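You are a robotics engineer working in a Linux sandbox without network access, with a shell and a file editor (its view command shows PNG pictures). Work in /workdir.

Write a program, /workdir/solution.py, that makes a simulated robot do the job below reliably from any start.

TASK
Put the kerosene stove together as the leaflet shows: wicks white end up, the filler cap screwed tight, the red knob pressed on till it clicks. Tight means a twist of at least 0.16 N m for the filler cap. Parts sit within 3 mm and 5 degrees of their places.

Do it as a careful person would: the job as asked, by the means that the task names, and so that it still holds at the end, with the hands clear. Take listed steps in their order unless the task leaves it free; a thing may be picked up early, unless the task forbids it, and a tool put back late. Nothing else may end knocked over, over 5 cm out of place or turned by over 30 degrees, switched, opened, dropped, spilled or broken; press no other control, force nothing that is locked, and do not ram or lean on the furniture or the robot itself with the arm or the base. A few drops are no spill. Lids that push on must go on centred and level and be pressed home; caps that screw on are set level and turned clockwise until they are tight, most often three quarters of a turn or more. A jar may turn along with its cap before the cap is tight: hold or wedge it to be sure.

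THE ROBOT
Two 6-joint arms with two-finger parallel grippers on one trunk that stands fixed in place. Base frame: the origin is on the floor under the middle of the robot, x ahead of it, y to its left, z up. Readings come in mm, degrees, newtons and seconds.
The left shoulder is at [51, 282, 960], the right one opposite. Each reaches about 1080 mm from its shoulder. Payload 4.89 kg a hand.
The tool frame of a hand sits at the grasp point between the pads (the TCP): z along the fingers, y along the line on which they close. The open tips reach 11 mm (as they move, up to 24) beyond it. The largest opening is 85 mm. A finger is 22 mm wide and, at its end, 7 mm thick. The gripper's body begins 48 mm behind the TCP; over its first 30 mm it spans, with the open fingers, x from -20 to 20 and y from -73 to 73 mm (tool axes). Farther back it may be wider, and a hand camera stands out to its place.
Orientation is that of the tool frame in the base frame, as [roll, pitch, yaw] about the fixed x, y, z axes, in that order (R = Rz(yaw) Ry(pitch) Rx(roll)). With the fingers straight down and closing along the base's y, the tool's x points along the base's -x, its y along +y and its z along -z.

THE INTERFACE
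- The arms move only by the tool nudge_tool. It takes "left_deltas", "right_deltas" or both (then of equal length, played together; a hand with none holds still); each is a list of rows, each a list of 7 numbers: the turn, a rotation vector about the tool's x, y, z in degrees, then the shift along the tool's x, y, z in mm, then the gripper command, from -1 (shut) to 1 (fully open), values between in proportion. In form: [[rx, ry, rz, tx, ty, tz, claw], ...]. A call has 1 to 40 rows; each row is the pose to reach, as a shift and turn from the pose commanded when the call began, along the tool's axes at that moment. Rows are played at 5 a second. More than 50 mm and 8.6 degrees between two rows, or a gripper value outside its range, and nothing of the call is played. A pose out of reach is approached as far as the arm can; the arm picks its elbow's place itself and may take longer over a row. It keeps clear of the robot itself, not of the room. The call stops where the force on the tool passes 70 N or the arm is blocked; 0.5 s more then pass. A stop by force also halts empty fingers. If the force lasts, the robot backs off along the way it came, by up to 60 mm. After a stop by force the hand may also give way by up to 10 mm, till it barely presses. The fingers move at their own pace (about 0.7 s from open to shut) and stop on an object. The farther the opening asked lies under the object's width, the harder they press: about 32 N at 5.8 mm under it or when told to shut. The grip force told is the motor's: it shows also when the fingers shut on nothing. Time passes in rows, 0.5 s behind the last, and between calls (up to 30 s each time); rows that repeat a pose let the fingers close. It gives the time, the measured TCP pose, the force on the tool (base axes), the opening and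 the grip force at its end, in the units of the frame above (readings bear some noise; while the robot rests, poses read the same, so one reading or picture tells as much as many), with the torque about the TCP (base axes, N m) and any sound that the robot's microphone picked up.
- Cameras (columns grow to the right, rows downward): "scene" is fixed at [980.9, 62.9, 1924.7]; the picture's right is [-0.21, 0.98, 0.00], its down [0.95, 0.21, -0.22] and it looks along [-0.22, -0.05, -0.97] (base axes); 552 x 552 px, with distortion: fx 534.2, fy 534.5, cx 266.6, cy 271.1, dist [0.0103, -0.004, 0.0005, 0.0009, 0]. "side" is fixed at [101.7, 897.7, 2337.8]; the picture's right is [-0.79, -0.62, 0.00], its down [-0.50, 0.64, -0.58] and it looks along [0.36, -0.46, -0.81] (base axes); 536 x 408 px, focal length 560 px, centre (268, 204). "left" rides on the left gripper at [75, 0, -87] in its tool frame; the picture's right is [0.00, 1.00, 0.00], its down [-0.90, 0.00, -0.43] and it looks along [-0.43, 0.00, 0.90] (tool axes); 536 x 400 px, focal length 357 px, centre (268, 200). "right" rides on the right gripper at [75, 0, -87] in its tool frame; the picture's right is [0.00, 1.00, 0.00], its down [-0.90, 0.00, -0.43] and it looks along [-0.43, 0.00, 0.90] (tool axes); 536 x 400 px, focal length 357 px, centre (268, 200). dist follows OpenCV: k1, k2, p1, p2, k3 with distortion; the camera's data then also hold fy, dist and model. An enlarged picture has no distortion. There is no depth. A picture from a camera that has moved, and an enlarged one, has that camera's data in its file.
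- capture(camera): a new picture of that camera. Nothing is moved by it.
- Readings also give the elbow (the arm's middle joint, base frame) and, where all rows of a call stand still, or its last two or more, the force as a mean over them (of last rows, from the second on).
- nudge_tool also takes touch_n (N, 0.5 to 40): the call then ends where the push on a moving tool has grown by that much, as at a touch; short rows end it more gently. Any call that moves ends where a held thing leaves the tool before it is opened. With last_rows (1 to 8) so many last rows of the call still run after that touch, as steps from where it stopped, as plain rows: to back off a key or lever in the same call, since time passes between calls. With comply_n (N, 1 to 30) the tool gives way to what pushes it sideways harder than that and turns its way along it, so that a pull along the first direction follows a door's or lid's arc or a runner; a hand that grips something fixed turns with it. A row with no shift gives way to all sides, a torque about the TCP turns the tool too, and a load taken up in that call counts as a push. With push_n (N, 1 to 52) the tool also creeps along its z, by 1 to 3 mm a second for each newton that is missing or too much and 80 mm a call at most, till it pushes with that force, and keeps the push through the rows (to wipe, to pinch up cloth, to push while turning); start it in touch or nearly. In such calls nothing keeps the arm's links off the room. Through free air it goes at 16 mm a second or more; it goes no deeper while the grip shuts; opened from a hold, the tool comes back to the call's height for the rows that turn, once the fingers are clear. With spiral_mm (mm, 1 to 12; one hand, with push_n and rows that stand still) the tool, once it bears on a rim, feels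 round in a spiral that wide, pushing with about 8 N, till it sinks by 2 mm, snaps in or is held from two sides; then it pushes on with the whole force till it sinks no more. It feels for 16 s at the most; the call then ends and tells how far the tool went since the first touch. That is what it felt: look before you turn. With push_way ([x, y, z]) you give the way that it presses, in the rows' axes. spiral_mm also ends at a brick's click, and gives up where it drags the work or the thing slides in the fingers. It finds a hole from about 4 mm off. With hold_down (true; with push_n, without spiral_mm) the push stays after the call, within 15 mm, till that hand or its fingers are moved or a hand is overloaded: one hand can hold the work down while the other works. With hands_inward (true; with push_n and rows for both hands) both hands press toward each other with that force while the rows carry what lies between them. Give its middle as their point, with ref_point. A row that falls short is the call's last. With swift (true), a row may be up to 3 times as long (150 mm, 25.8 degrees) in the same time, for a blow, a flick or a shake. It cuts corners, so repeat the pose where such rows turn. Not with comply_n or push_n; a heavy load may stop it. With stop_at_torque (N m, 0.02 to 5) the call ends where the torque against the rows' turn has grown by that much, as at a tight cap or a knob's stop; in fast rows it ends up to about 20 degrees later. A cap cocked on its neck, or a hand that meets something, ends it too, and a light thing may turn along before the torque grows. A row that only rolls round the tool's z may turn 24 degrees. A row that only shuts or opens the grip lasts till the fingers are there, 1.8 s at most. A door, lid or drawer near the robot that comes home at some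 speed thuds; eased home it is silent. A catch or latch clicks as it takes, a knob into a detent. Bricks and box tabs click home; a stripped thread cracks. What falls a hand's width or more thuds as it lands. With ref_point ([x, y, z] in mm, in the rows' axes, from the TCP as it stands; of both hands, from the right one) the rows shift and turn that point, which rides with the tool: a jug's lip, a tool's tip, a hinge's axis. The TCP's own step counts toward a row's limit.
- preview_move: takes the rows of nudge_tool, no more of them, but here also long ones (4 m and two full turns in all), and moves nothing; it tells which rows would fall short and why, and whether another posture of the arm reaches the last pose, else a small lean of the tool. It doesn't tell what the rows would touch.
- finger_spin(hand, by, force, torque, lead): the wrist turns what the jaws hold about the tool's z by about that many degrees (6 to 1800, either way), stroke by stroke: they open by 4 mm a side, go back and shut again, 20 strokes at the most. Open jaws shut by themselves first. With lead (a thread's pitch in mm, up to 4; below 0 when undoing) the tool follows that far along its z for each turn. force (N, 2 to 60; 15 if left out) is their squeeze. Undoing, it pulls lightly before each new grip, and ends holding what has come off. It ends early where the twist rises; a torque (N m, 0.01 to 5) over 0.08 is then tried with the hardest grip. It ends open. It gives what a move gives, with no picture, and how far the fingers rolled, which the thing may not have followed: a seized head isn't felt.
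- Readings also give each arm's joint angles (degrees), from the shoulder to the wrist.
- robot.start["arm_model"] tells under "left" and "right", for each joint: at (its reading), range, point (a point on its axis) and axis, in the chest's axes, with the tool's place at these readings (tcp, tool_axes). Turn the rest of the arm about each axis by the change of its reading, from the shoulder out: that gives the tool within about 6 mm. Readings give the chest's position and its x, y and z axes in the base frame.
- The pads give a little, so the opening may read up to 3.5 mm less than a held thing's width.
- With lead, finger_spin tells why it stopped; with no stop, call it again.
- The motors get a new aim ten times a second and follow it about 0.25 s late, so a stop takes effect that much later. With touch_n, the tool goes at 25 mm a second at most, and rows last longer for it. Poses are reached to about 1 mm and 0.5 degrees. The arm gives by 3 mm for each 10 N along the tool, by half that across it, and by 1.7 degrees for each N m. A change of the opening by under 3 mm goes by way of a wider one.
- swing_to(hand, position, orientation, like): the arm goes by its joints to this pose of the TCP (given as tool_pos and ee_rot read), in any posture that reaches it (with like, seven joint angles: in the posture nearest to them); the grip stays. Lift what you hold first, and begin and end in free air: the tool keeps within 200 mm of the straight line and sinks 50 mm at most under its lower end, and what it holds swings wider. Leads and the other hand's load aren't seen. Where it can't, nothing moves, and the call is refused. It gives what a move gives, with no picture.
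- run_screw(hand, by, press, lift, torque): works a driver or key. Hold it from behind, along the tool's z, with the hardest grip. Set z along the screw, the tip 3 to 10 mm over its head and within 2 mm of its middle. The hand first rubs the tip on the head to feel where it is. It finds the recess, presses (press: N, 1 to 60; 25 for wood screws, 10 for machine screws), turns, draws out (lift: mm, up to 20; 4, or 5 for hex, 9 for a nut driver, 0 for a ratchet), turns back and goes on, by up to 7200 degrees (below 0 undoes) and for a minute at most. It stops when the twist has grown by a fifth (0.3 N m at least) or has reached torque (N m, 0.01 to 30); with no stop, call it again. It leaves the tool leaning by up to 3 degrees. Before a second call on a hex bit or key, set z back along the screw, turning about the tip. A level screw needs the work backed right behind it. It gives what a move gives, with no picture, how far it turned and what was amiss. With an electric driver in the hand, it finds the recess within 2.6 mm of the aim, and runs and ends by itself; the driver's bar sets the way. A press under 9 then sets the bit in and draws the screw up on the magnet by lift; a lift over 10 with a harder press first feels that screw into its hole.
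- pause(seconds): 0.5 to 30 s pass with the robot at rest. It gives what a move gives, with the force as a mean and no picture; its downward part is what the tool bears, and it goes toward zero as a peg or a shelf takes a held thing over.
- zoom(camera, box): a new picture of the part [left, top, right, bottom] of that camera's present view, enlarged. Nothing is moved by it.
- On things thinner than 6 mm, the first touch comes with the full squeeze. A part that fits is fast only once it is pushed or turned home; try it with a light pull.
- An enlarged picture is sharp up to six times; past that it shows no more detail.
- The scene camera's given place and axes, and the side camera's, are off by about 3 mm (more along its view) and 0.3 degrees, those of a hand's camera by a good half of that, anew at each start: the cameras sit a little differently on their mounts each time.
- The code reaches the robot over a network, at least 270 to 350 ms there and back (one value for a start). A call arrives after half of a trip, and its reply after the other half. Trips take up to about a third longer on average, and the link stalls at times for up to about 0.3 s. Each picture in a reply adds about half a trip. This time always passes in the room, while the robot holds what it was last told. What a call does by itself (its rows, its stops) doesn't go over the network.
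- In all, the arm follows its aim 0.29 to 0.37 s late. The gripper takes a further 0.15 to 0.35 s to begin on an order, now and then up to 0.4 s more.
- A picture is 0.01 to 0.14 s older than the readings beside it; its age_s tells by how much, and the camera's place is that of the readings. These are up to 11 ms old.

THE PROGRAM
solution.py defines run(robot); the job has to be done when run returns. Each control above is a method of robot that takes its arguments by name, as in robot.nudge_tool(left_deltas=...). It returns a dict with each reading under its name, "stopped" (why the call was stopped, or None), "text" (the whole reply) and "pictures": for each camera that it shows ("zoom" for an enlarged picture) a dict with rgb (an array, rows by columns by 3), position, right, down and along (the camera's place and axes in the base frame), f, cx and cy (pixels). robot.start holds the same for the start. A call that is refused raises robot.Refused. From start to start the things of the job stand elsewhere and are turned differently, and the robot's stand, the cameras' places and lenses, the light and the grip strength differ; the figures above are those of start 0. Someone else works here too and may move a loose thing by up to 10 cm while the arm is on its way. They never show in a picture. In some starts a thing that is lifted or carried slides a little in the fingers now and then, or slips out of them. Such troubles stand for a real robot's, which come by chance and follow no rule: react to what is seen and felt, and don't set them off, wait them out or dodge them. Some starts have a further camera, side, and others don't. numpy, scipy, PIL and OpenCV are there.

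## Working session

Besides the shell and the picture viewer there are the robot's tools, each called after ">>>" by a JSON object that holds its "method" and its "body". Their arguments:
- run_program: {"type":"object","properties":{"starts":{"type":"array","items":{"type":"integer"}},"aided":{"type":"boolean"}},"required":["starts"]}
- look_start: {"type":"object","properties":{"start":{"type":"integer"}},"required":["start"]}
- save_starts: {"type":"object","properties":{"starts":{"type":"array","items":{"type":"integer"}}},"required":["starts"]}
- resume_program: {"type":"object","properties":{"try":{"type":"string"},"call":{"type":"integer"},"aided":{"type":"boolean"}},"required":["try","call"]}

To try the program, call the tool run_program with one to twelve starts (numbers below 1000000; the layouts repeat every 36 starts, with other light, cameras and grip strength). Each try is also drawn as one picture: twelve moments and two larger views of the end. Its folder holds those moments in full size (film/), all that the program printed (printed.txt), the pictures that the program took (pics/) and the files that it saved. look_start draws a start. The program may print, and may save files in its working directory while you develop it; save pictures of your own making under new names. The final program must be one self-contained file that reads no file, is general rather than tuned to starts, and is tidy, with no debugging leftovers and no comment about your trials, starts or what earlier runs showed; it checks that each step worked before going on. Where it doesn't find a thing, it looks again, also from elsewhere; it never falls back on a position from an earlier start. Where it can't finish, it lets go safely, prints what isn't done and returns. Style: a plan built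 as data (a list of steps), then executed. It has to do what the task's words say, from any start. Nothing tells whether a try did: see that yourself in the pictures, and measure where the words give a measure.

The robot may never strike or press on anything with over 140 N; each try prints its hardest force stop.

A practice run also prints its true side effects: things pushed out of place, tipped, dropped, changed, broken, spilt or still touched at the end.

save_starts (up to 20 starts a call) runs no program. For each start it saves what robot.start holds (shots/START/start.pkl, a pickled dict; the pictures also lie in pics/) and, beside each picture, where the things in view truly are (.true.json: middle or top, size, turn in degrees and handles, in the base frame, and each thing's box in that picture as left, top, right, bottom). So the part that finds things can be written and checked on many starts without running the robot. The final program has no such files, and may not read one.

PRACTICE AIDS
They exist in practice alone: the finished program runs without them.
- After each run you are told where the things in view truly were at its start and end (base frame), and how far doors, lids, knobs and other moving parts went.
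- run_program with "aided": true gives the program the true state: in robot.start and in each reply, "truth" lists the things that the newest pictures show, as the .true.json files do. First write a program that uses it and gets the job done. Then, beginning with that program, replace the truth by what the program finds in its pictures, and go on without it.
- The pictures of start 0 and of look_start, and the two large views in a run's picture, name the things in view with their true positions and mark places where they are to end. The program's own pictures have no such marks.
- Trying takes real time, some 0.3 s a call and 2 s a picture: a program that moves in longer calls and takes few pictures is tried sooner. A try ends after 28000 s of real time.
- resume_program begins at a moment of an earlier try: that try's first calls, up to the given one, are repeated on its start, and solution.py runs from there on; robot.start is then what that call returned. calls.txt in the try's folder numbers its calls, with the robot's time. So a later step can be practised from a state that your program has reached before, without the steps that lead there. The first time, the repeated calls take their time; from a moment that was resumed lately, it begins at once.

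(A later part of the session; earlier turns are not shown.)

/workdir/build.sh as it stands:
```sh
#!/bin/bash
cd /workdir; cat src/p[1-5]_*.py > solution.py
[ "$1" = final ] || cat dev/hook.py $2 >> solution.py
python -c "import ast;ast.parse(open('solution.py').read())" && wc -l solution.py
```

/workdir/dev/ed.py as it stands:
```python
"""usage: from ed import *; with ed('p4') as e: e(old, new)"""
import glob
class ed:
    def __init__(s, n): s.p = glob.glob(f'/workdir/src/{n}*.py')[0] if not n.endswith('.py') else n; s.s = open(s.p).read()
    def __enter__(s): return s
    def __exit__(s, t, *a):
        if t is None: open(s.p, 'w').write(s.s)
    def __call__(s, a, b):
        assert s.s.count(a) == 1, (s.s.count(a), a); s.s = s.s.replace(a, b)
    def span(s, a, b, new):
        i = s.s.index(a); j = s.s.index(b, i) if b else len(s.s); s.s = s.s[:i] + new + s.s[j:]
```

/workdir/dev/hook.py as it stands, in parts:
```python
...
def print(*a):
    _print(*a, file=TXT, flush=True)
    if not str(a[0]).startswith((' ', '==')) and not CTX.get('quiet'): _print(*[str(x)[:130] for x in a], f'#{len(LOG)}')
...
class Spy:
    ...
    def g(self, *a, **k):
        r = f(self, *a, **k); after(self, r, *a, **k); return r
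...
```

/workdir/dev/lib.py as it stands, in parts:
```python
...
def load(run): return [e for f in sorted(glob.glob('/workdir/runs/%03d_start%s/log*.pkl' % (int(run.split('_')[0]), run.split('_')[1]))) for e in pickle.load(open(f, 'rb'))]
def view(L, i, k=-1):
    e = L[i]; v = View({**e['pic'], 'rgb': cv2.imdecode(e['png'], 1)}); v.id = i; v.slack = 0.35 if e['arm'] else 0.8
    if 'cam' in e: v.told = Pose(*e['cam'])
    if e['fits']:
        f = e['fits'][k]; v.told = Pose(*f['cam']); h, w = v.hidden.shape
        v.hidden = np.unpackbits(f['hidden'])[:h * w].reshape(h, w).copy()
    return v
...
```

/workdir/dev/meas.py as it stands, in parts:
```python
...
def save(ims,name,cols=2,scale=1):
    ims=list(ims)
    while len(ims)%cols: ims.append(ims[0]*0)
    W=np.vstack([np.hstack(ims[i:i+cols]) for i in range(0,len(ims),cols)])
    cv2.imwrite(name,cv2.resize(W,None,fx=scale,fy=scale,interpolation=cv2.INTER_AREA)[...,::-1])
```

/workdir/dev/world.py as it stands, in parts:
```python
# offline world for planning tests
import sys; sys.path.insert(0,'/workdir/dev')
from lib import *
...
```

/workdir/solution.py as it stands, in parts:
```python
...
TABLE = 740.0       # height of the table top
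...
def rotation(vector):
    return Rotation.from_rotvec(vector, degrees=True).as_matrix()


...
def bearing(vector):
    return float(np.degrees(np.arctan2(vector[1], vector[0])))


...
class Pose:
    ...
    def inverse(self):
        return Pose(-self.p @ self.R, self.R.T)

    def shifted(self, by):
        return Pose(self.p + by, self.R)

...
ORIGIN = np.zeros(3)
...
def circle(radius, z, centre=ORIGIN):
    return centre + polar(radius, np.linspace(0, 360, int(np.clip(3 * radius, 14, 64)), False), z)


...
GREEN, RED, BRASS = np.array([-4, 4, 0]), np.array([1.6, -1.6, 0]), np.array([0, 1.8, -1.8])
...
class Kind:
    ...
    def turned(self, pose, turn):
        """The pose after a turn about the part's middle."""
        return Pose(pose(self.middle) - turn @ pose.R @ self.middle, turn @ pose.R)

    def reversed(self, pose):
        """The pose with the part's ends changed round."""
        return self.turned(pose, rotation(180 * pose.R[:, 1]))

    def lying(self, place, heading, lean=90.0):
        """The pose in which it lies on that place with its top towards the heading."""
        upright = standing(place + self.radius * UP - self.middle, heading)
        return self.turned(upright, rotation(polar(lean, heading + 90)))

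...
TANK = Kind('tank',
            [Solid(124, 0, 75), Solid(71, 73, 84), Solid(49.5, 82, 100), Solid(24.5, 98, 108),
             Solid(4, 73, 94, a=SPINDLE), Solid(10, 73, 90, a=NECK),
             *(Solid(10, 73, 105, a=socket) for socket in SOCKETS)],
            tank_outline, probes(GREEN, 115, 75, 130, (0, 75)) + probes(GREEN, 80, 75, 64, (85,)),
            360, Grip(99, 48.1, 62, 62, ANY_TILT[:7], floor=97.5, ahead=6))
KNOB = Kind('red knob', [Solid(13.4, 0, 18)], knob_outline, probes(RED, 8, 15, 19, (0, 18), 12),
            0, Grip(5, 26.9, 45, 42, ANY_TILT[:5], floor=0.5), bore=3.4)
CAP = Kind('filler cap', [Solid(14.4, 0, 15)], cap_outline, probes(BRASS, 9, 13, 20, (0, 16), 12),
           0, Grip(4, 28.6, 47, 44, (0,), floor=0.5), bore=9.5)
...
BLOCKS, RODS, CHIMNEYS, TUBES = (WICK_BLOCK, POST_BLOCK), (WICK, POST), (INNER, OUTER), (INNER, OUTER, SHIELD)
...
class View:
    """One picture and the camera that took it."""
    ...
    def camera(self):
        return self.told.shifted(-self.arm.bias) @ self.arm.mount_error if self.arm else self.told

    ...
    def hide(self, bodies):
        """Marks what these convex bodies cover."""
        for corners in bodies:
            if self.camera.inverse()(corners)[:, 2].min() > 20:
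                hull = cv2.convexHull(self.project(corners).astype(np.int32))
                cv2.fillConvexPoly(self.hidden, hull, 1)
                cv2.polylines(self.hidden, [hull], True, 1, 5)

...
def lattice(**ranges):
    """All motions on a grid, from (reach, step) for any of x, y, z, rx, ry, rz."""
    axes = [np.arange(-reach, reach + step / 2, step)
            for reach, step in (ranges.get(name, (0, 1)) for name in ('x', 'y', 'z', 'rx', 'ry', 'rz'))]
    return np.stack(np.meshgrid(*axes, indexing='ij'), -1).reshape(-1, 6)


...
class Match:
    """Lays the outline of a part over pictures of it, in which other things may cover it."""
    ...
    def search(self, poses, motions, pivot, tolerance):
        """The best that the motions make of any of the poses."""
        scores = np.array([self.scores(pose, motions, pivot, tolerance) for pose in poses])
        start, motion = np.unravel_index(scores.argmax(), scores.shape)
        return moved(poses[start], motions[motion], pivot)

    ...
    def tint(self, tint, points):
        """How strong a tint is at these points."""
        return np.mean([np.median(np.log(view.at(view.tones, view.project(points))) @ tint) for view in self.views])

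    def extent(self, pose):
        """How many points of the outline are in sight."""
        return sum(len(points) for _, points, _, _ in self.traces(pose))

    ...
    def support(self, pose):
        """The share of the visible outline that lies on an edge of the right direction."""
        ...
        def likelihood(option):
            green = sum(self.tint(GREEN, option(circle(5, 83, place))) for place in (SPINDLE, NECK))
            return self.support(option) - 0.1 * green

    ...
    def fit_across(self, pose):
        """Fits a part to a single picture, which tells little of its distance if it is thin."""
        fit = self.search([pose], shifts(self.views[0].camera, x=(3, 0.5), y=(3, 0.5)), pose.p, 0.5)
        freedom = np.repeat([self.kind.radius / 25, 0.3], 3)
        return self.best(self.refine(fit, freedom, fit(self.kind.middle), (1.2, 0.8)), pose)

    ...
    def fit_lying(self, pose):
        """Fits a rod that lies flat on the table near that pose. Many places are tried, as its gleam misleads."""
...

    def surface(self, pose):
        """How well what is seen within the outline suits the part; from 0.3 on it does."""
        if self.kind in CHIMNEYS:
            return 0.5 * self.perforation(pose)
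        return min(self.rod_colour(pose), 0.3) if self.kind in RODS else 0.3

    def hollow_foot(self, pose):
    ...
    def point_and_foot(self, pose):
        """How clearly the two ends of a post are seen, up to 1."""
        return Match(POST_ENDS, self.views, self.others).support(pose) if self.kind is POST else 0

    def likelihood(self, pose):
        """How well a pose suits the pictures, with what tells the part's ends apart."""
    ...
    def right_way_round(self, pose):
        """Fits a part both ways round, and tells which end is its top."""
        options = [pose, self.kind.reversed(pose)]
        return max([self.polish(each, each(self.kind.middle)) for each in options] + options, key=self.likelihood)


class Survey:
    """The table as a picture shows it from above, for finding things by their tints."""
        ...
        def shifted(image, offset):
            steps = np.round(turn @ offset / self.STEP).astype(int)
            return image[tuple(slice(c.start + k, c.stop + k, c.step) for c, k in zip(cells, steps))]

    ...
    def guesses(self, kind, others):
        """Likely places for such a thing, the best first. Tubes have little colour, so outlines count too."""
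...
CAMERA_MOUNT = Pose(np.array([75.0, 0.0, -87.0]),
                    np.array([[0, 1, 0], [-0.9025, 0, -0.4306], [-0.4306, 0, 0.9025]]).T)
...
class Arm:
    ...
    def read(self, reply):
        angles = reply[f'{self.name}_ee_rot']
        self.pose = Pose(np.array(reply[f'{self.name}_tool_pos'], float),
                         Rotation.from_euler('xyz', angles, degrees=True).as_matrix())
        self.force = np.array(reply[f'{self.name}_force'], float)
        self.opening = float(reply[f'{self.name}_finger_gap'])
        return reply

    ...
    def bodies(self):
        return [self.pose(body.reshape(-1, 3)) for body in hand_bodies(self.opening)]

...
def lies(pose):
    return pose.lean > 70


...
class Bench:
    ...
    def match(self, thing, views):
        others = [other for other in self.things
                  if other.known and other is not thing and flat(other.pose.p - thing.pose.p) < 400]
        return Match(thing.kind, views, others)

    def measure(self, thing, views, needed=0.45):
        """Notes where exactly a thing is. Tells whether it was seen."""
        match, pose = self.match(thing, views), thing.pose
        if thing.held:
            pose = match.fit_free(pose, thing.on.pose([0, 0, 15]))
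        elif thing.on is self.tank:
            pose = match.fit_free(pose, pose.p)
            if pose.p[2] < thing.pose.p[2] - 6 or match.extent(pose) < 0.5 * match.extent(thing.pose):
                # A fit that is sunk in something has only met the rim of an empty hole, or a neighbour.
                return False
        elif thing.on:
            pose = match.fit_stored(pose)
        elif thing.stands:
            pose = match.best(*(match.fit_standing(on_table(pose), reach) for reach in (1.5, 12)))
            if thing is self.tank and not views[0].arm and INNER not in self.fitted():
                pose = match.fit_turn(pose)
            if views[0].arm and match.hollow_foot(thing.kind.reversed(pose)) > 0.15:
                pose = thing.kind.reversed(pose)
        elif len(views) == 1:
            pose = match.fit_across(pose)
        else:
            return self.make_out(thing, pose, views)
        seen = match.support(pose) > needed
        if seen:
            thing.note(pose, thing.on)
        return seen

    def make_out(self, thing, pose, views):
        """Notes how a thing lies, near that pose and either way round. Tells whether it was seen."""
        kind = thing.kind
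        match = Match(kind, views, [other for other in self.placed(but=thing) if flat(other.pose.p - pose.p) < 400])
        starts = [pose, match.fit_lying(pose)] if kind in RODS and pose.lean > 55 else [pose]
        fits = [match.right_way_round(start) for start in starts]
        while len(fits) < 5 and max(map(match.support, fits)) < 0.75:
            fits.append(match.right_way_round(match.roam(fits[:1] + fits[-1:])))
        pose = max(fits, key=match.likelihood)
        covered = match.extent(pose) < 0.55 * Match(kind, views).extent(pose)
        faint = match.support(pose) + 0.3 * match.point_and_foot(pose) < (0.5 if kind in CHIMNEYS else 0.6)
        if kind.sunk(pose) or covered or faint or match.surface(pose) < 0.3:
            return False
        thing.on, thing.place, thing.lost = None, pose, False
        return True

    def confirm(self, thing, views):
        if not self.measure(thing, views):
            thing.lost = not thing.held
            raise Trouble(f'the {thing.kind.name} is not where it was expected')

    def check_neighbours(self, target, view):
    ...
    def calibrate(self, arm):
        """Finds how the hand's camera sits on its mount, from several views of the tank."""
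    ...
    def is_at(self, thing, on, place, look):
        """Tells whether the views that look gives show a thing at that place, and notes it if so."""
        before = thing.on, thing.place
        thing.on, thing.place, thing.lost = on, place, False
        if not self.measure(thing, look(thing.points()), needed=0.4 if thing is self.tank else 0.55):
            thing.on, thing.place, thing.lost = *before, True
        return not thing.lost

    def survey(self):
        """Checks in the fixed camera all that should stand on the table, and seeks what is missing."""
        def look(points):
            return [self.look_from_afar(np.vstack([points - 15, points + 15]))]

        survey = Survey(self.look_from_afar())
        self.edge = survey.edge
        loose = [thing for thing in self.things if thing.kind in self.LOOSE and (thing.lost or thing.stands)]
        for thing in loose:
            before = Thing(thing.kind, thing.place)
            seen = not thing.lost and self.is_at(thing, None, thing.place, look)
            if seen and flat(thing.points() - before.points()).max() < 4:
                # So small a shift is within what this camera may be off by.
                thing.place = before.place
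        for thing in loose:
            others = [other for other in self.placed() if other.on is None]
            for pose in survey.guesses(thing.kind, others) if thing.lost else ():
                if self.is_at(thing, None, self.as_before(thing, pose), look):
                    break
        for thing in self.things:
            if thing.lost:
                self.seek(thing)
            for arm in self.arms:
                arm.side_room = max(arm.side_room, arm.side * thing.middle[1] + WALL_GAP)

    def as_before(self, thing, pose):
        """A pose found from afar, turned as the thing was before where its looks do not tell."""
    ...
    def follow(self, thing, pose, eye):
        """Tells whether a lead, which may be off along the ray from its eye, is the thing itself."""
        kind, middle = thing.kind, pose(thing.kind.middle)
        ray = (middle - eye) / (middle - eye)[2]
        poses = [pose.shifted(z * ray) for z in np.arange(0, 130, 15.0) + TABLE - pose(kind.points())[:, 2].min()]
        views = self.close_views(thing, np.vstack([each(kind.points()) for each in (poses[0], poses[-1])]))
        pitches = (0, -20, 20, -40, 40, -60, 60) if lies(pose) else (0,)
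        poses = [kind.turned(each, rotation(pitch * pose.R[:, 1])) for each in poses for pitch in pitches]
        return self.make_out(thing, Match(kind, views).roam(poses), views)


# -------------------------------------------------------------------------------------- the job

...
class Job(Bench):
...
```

View /workdir/runs/052_start284/film.png

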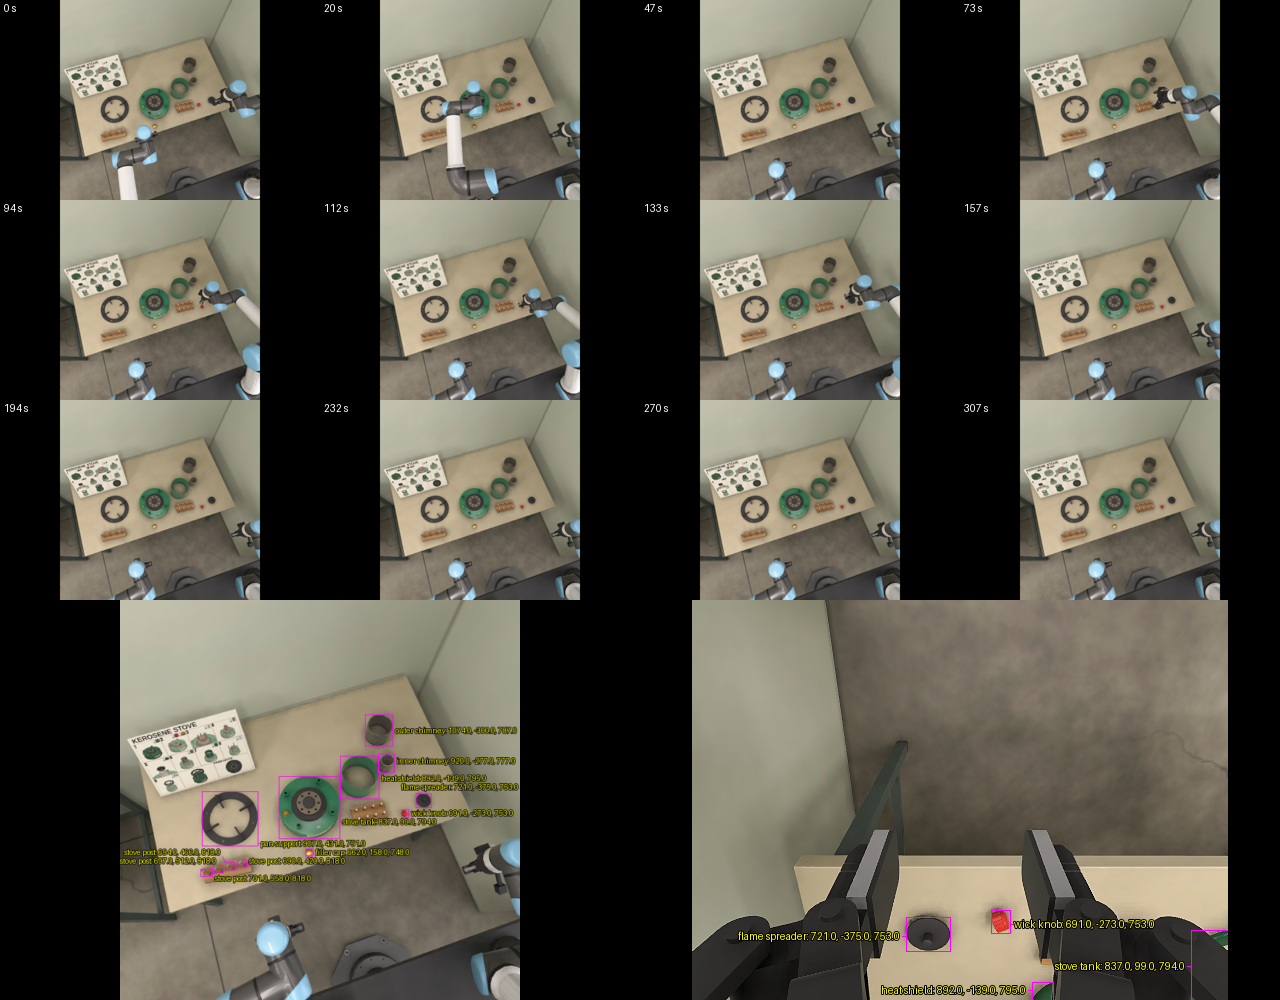

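View /workdir/runs/052_start288/film.png

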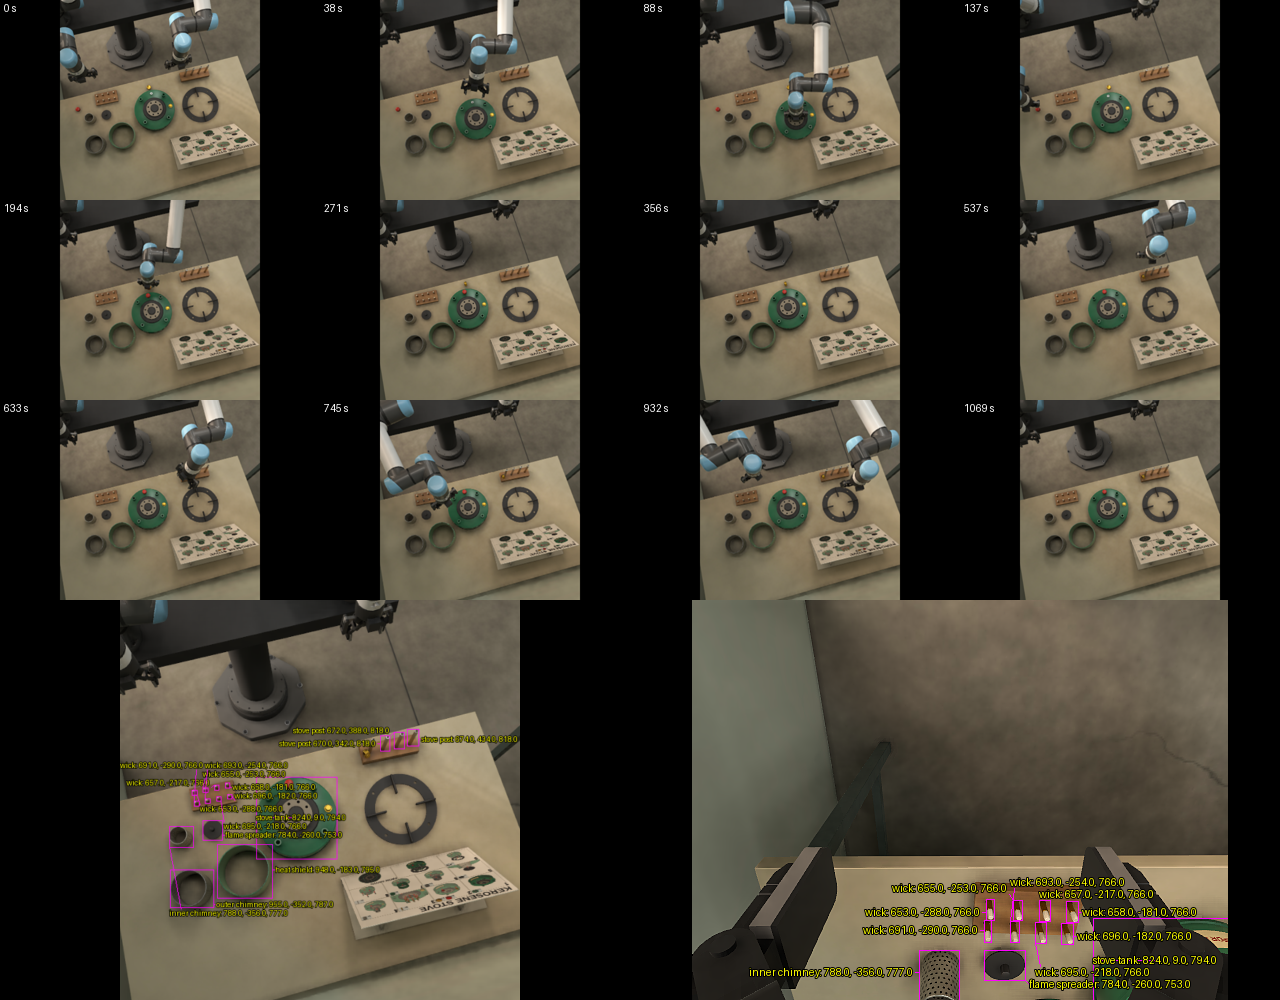

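```bash
cd /workdir; python - <<'E'
from PIL import Image, ImageDraw
import glob,json,numpy as np
def f(s,n): return glob.glob(f'runs/052_start{s}/pics/{n:03d}_*.png')[0]
P=np.array([660,296,785.]); hits=[]
for j in sorted(glob.glob('runs/052_start288/pics/*.json')):
    n=int(j.split('/')[-1][:3]); c=json.load(open(j))
    if n<273: continue
    d=P-c['position']; z=d@c['along']; u=c['cx']+c['f']*(d@c['right'])/z; v=c['cy']+c['f']*(d@c['down'])/z
    if 30<u<500 and 30<v<370: hits.append((n,int(u),int(v),round(c['f']/z,1),int(z)))
print(hits)
hand=sorted([h for h in hits if h[4]<600],key=lambda h:abs(h[1]-268)+abs(h[2]-200))[:3]; far=sorted([h for h in hits if h[4]>600],key=lambda h:-h[3])[:1]
L=[(284,n) for n in (71,76,91,93)]+[(288,n) for n in (139,142,153,155,170,207,215,217,245,247,262,264)]+[(288,h[0]) for h in far+hand]
o=Image.new('RGB',(4*400,5*300))
for k,(s,n) in enumerate(L):
    i=Image.open(f(s,n)).convert('RGB'); i.thumbnail((400,300)); ImageDraw.Draw(i).text((4,4),f'{s} {n}',fill='yellow'); o.paste(i,(k%4*400,k//4*300))
o.save('/tmp/v.png')
E
sed -n 402,412p src/p1_parts.py; sed -n 366,410p src/p2_sight.py
```

```text
[(273, 346, 203, np.float64(0.4), 1549), (278, 158, 274, np.float64(1.9), 1549), (291, 385, 249, np.float64(2.1), 1549), (295, 145, 309, np.float64(2.1), 1549), (297, 69, 76, np.float64(2.1), 1549), (307, 316, 94, np.float64(2.2), 404), (309, 227, 78, np.float64(2.3), 386), (311, 327, 140, np.float64(1.7), 399), (320, 274, 154, np.float64(2.2), 409), (322, 276, 145, np.float64(1.7), 402), (324, 227, 175, np.float64(2.6), 409), (328, 362, 164, np.float64(1.7), 376), (337, 162, 202, np.float64(1.7), 380), (358, 332, 136, np.float64(3.2), 407), (360, 299, 143, np.float64(2.0), 405), (363, 297, 175, np.float64(2.4), 411), (365, 236, 243, np.float64(3.5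), 413), (367, 308, 147, np.float64(3.0), 411), (369, 237, 173, np.float64(1.7), 415)]
            + [(DARK, polar(r, a, 14), [polar(r, a + 14, 0), polar(r, a - 14, 0)])
               for a in range(0, 360, 90) for r in (60, 68, 76)],
            90, Grip(7, 65.7, 85, 80, ANY_TILT[:4], floor=5.5, aside=83))
WICK_BLOCK = block_kind('wick block', 145, 75, 17, Solid(40, 0, 17, a=polar(-46, 0), b=polar(46, 0)))
POST_BLOCK = block_kind('post block', 190, 60, 30, Solid(32, 0, 30, a=polar(-74, 0), b=polar(74, 0)))
BLOCKS, RODS, CHIMNEYS, TUBES = (WICK_BLOCK, POST_BLOCK), (WICK, POST), (INNER, OUTER), (INNER, OUTER, SHIELD)
# Further grips for a lying part, which serve only to take it to a better place.
SPARE_GRIPS = {WICK: [Grip(21, 41, 56, 54, (0, 6, -6), endwise=True),
                      *(Grip(tips, 8.0, 17, 17, (90, -90)) for tips in (14, 3, 39)),
                      *(Grip(tips, 8.0, 13, 17, (90, -90, 57, -57)) for tips in (21, 9, 33))],
               POST: [Grip(tips, 11.4, 22, 22, (90, -90)) for tips in (73, 27, 8, 132)],

    def tint_scores(self, kind, yaw, cells):
        """How well the probes of a kind stand out from the table, for each of the cells."""
        def shifted(image, offset):
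            steps = np.round(turn @ offset / self.STEP).astype(int)
            return image[tuple(slice(c.start + k, c.stop + k, c.step) for c, k in zip(cells, steps))]

        total, turn = 0, rotation(yaw * UP)
        for tint, point, beside in kind.probes:
            own, best = shifted(self.layer(tint, point[2])[0], point), -0.5
            for spot in beside:
                other, bare = (shifted(image, spot) for image in self.layer(tint, spot[2]))
                best = np.maximum(best, np.minimum(own - other, 1) * bare)
            total = total + best
        return total / len(kind.probes)

    def candidates(self, kind, others, count):
        """The best places for such a thing on the table, clear of the others, with their scores."""
        whole = [slice(self.BORDER, len(axis) - self.BORDER, 2) for axis in (self.xs, self.ys)]
        places = self.grid[tuple(whole)]
        yaws = np.linspace(0, kind.symmetry, 18 if kind.symmetry == 180 else 1, False)
        score = np.max([self.tint_scores(kind, yaw, whole) for yaw in yaws], 0)
        score[places[..., 0] < self.edge] = -1
        for other in others:
            score[other.room(places) < 0.7 * kind.solids[0].outer] = -1
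        for _ in range(count):
            cell = np.unravel_index(score.argmax(), score.shape)
            score[flat(places - places[cell]) < 40] = -1
            near = [slice(c.start + 2 * k - 2, c.start + 2 * k + 3) for c, k in zip(whole, cell)]
            yaws = np.arange(0, kind.symmetry or 1, 3.0)
            fine = np.array([self.tint_scores(kind, yaw, near) for yaw in yaws])
            weights = np.exp((fine - fine.max()) / 0.02)
            place = np.average(self.grid[tuple(near)].reshape(-1, 3), 0, weights.sum(0).ravel())
            yield float(fine.max()), standing(place, yaws[weights.sum((1, 2)).argmax()])

    def guesses(self, kind, others):
        """Likely places for such a thing, the best first. Tubes have little colour, so outlines count too."""
        found = list(self.candidates(kind, others, 30 if kind is INNER else 8 if kind in TUBES else 2))
        if kind in TUBES:
            match, around = Match(kind, [self.view]), lattice(x=(32, 2), y=(32, 2))
            fits = [(score, match.search([pose], around, pose.p, 1.5)) for score, pose in found]
            found = [(min(score, 0.46), pose) for score, pose in found[:1]]
            found += [(min(score + 0.3, match.merit(pose, 1.5)), pose) for score, pose in fits
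                      if all(other.room(pose.p) > 0.7 * kind.radius for other in others)]
        return [pose for score, pose in sorted(found, key=lambda entry: -entry[0])[:5] if score > 0.45]
```

View /tmp/v.png

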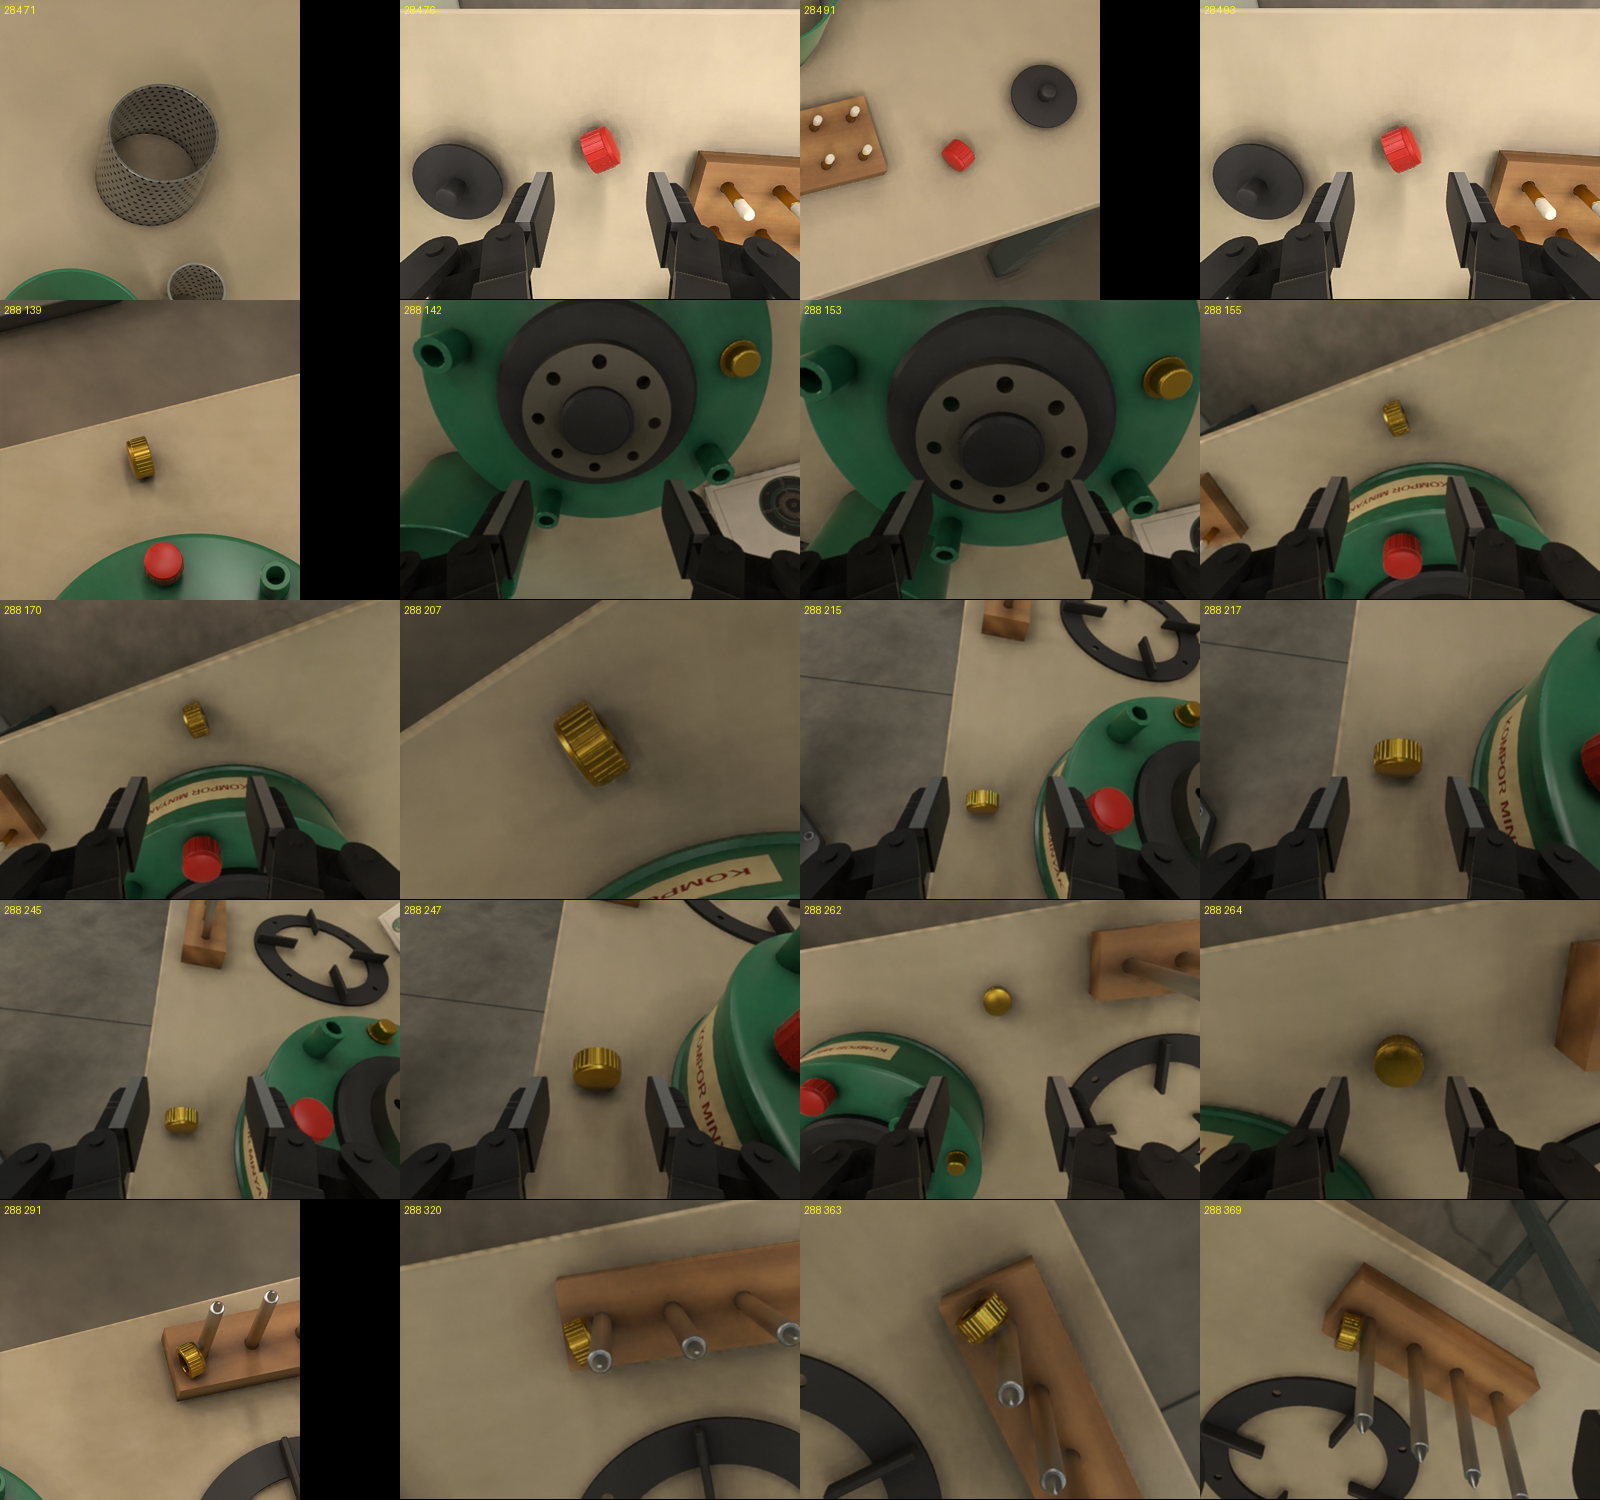

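```bash
cd /workdir; cat > dev/t84.py <<'E'
import sys,json,glob,time; sys.path.insert(0,'/workdir')
from solution import *
from PIL import Image
np.set_printoptions(suppress=True,precision=1)
S=int(sys.argv[1]); D=f'/workdir/runs/052_start{S}/pics/'
def pic(n):
    f=glob.glob(D+'%03d_*.png'%n)[0] if n else D+'000_scene.png'
    p=json.load(open(f[:-3]+'json')); p['rgb']=np.array(Image.open(f).convert('RGB')); return p
class R:
    Refused=KeyError
    start={'pictures':{'scene':pic(0)},**{f'{h}_{k}':v for h in('left','right') for k,v in dict(ee_rot=[180,0,180],tool_pos=[0,0,3000],force=[0,0,0],finger_gap=85).items()}}
j=Job(R()); Q=[]
def look(arm,points=None):
    v=View(pic(Q.pop(0)),arm); arm.pose=v.told@CAMERA_MOUNT.inverse(); v.hide(arm.bodies()[:5]); return v
def V(arm,*n): Q[:]=n; return [look(arm) for _ in n]
j.look=look; j.travel=lambda*a,**k:None; j.park=lambda a:None
L,Rr=j.arms
def show(t,m,p): print(t,p(m.kind.middle),f'lean {p.lean:.0f} to {bearing(p.R[:,2]):.0f} sup {m.support(p):.2f}/{m.extent(p)} lik {m.likelihood(p):.2f}',flush=True)
a,b=(4,5) if S==284 else (29,40)
s=Survey(View(pic(a))); j.is_at(j.tank,None,s.guesses(TANK,[])[0],lambda p:[View(pic(b))])
kind=KNOB if S==284 else CAP; t=[t for t in j.things if t.kind is kind][0]; tint=RED if S==284 else BRASS
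def lead(n):
    v=View(pic(n)); r=v.told.R@[*((v.size/2-v.centre)/v.focal),1]; tile=v.told.p+r*(TABLE+40-v.told.p[2])/r[2]; tile[2]=TABLE
    sc,p,eye=j.lead(t,lambda p:v,tile); m=Match(kind,[v]); show(f'lead {n} {tile} {sc:.2f} tint {m.tint(tint,p(circle(7,8))):.2f} {m.tint(tint,circle(28,0,p(kind.middle))):.2f}',m,p); return p,eye
if S==284:
    Q[:]=[34,37,39,42,44]; j.calibrate(Rr)
    p,eye=lead(91); lead(71); Rr.opening=45; m=Match(kind,V(Rr,76)); q=m.fit_lying(p); show('lying',m,q); show('across',m,m.fit_across(q)); show('rev',m,m.fit_across(kind.reversed(q)))
else:
    Q[:]=[43,46,48,51,54]; j.calibrate(L)
    for n in (290,292,293,295): lead(n)
    p,eye=lead(291)
    for ns in ((358,360,363),(365,367,369),(320,322,324)):
        W=V(L,*ns); j.close_views=lambda*a:W; mo=Job.make_out
        j.make_out=lambda t,p,v:(show('roam',Match(kind,W),p),show('rwr',Match(kind,W),Match(kind,W).right_way_round(p)),mo(j,t,p,v))[2]
        print(ns,j.follow(t,p,eye)); t.lost=True
E
export OMP_NUM_THREADS=1; (timeout 70 python dev/t84.py 284 > /tmp/a 2>&1 &  timeout 70 python dev/t84.py 288 >/tmp/b 2>&1; wait); cat /tmp/a /tmp/b
```

```text
lead 91 [ 688.7 -264.   740. ] 1.14 tint 1.02 0.10 [ 672.7 -253.   824. ] lean 0 to 0 sup 0.47/49 lik 0.78
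lead 71 [1080.7 -305.8  740. ] 0.88 tint 0.09 0.10 [1094.7 -272.8  828.4] lean 90 to 58 sup 0.37/49 lik 0.37
lying [ 672.2 -269.   753.4] lean 90 to 9 sup 0.06/63 lik -0.27
across [ 674.3 -272.1  754.5] lean 90 to 9 sup 0.13/63 lik 0.00
rev [ 675.7 -269.8  754.7] lean 92 to -171 sup 0.14/49 lik 0.39
lead 290 [657.5 119.2 740. ] 0.73 tint 0.26 0.23 [723.5  77.2 754.4] lean 90 to 110 sup 0.10/41 lik 0.10
lead 292 [777.3 120.7 740. ] 1.20 tint 0.91 0.25 [815.3 106.7 747.5] lean 0 to 0 sup 0.23/52 lik 0.16
lead 293 [778.3 242.1 740. ] 0.80 tint 0.07 0.09 [807.3 279.1 754.4] lean 90 to 39 sup 0.42/52 lik 0.42
lead 295 [658.4 362.7 740. ] 0.99 tint 0.46 0.29 [645.4 304.7 754.4] lean 90 to 54 sup 0.25/52 lik 0.25
lead 291 [657.9 242.9 740. ] 1.13 tint 1.31 0.34 [690.9 263.9 829.4] lean 90 to -79 sup 0.71/52 lik 0.84
roam [674.6 280.3 785.4] lean 90 to -76 sup 0.46/145 lik 0.46
rwr [675.  280.6 785.9] lean 90 to -76 sup 0.55/145 lik 0.55
(358, 360, 363) False
roam [686.3 274.3 757.3] lean 88 to -91 sup 0.29/158 lik 0.09
rwr [686.3 274.3 757.3] lean 92 to 89 sup 0.27/169 lik 0.47
(365, 367, 369) False
roam [676.1 280.8 784.7] lean 93 to -78 sup 0.27/158 lik 0.14
rwr [675.5 281.4 784.5] lean 87 to 105 sup 0.41/145 lik 0.63
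(320, 322, 324) False
```

```bash
cd /workdir; python - <<'E'
import sys; sys.path.insert(0,'/workdir/dev')
from ed import *
with ed('p2') as e:
    e('''    def surface(self, pose):
''','''    def bright_colour(self, pose):
        """How clearly the knob's red or the cap's brass is seen within the outline, up to 1."""
        tint = {KNOB: RED, CAP: BRASS}.get(self.kind)
        return 0 if tint is None else np.clip((self.tint(tint, pose(circle(7, 8))) - 0.6) / 0.3, 0, 1)

    def surface(self, pose):
''')
    e('''if self.kind in RODS else 0.3
''','''if self.kind in RODS else 0.3 + 0.3 * self.bright_colour(pose)
''')
with ed('p4') as e:
    e('''            pose = match.fit_across(pose)
''','''            pose = match.fit_across(pose)
            needed -= 0.15 * match.bright_colour(pose)
''')
    e('''        faint = match.support(pose) + 0.3 * match.point_and_foot(pose) < (0.5 if kind in CHIMNEYS else 0.6)
''','''        marks = 0.3 * match.point_and_foot(pose) + 0.12 * match.bright_colour(pose)
        faint = match.support(pose) + marks < (0.5 if kind in CHIMNEYS else 0.6)
''')
    e('''            thing.lost = not thing.held
''','''            thing.lost = not thing.held
            self.doubted.add(thing)
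''')
    e('''            for pose in survey.guesses(thing.kind, others) if thing.lost else ():
                if self.is_at(thing, None, self.as_before(thing, pose), look):
''','''            # From afar, a knob or a cap that fell on its side looks much as if it stood.
            unsure = thing.kind in (KNOB, CAP) and thing.source and thing in self.doubted
            for pose in survey.guesses(thing.kind, others) if thing.lost else ():
                if (self.follow(thing, pose, survey.view.camera.p) if unsure
                        else self.is_at(thing, None, self.as_before(thing, pose), look)):
''')
    e('''        pitches = (0, -20, 20, -40, 40, -60, 60) if lies(pose) else (0,)
        poses = [kind.turned(each, rotation(pitch * pose.R[:, 1])) for each in poses for pitch in pitches]
''','''        pitches = (0, -20, 20, -40, 40, -60, 60) if lies(pose) else (0,)
        turns = [rotation(pitch * pose.R[:, 1]) for pitch in pitches]
        if kind in (KNOB, CAP):
            turns += [pose.R.T, *(kind.lying(ORIGIN, heading).R @ pose.R.T for heading in range(0, 180, 30))]
        poses = [kind.turned(each, turn) for each in poses for turn in turns]
''')
s=open('dev/t84.py').read()
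s=s.replace("m=Match(kind,V(Rr,76)); q=m.fit_lying(p);","m=Match(kind,V(Rr,76)); g=Survey(View(pic(80))).guesses(kind,[]); print([x.p for x in g]); q=m.fit_lying(kind.lying(np.array([691,-273,TABLE]),115)); show('true',m,q); w=View(pic(91)); mw=Match(kind,[w]); z=mw.search([q],lattice(x=(12,.5),y=(12,.5)),q.p,.5); w.told=w.told.shifted(q.p-z.p); j.close_views=lambda*a:m.views+[w]; print(j.follow(t,g[0],eye)); show('followed',Match(kind,m.views+[w]),t.place or q); print('colour',m.bright_colour(q));")
s=s.replace("(290,292,293,295)","(292,)").replace(",(320,322,324))",",(200,202,205))").replace("        print(ns,j.follow","        if ns[0]==200: p,eye=lead(139)\n        print(ns,j.follow")
s=s.replace("; t.lost=True\n","; t.place and show('got',Match(kind,W),t.place); t.lost=True\n")
s+="    L.opening=47; t.lost=False; print([j.measure(t,V(L,n)) for n in (215,217)])\n"
open('dev/t84.py','w').write(s)
E
./build.sh final; awk 'length>118' solution.py; export OMP_NUM_THREADS=1; (timeout 80 python dev/t84.py 284 > /tmp/a 2>&1 &  timeout 80 python dev/t84.py 288 >/tmp/b 2>&1; wait); cat /tmp/a /tmp/b; ls runs | grep -E "start(29[3-9]|3[01][0-9])$"
```

```text
2189 solution.py
lead 91 [ 688.7 -264.   740. ] 1.44 tint 1.02 0.10 [ 672.7 -253.   824. ] lean 0 to 0 sup 0.47/49 lik 0.78
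lead 71 [1080.7 -305.8  740. ] 0.88 tint 0.09 0.10 [1094.7 -272.8  828.4] lean 90 to 58 sup 0.37/49 lik 0.37
[array([ 686.6, -278.4,  740. ])]
true [ 692.  -274.   753.4] lean 90 to 113 sup 0.65/49 lik 0.65
True
followed [ 691.8 -273.9  754.5] lean 90 to 114 sup 0.79/98 lik 0.99
colour 1.0
lying [ 692.  -274.   753.4] lean 90 to 113 sup 0.65/49 lik 0.65
across [ 692.3 -273.9  753.4] lean 90 to 114 sup 0.67/49 lik 0.67
rev [ 692.2 -274.5  753.6] lean 90 to -66 sup 0.82/39 lik 0.82
lead 292 [777.3 120.7 740. ] 1.50 tint 0.91 0.25 [815.3 106.7 747.5] lean 0 to 0 sup 0.23/52 lik 0.16
lead 291 [657.9 242.9 740. ] 1.43 tint 1.31 0.34 [690.9 263.9 829.4] lean 90 to -79 sup 0.71/52 lik 0.84
roam [674.6 280.3 785.4] lean 90 to -76 sup 0.46/145 lik 0.46
rwr [675.  280.6 785.9] lean 90 to -76 sup 0.55/145 lik 0.55
(358, 360, 363) True
got [675.  280.6 785.9] lean 90 to -76 sup 0.57/145 lik 0.57
roam [674.8 280.6 784.9] lean 92 to 103 sup 0.35/145 lik 0.68
rwr [674.6 280.7 784.6] lean 92 to 103 sup 0.43/145 lik 0.80
(365, 367, 369) False
got [675.  280.6 785.9] lean 90 to -76 sup 0.34/158 lik 0.05
lead 139 [654.7  31.5 740. ] 1.46 tint 1.30 0.24 [649.7  24.5 754.4] lean 90 to 93 sup 0.68/41 lik 0.68
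roam [648.   33.3 755.6] lean 90 to 92 sup 0.60/145 lik 0.10
rwr [648.2  32.5 754.8] lean 90 to -89 sup 0.69/158 lik 1.19
(200, 202, 205) True
got [648.2  32.5 754.8] lean 90 to -89 sup 0.69/158 lik 1.19
[np.True_, np.True_]
```

```bash
cd /workdir; mkdir -p old/src_v11; cp src/* old/src_v11/
```

```text
(no output)
```

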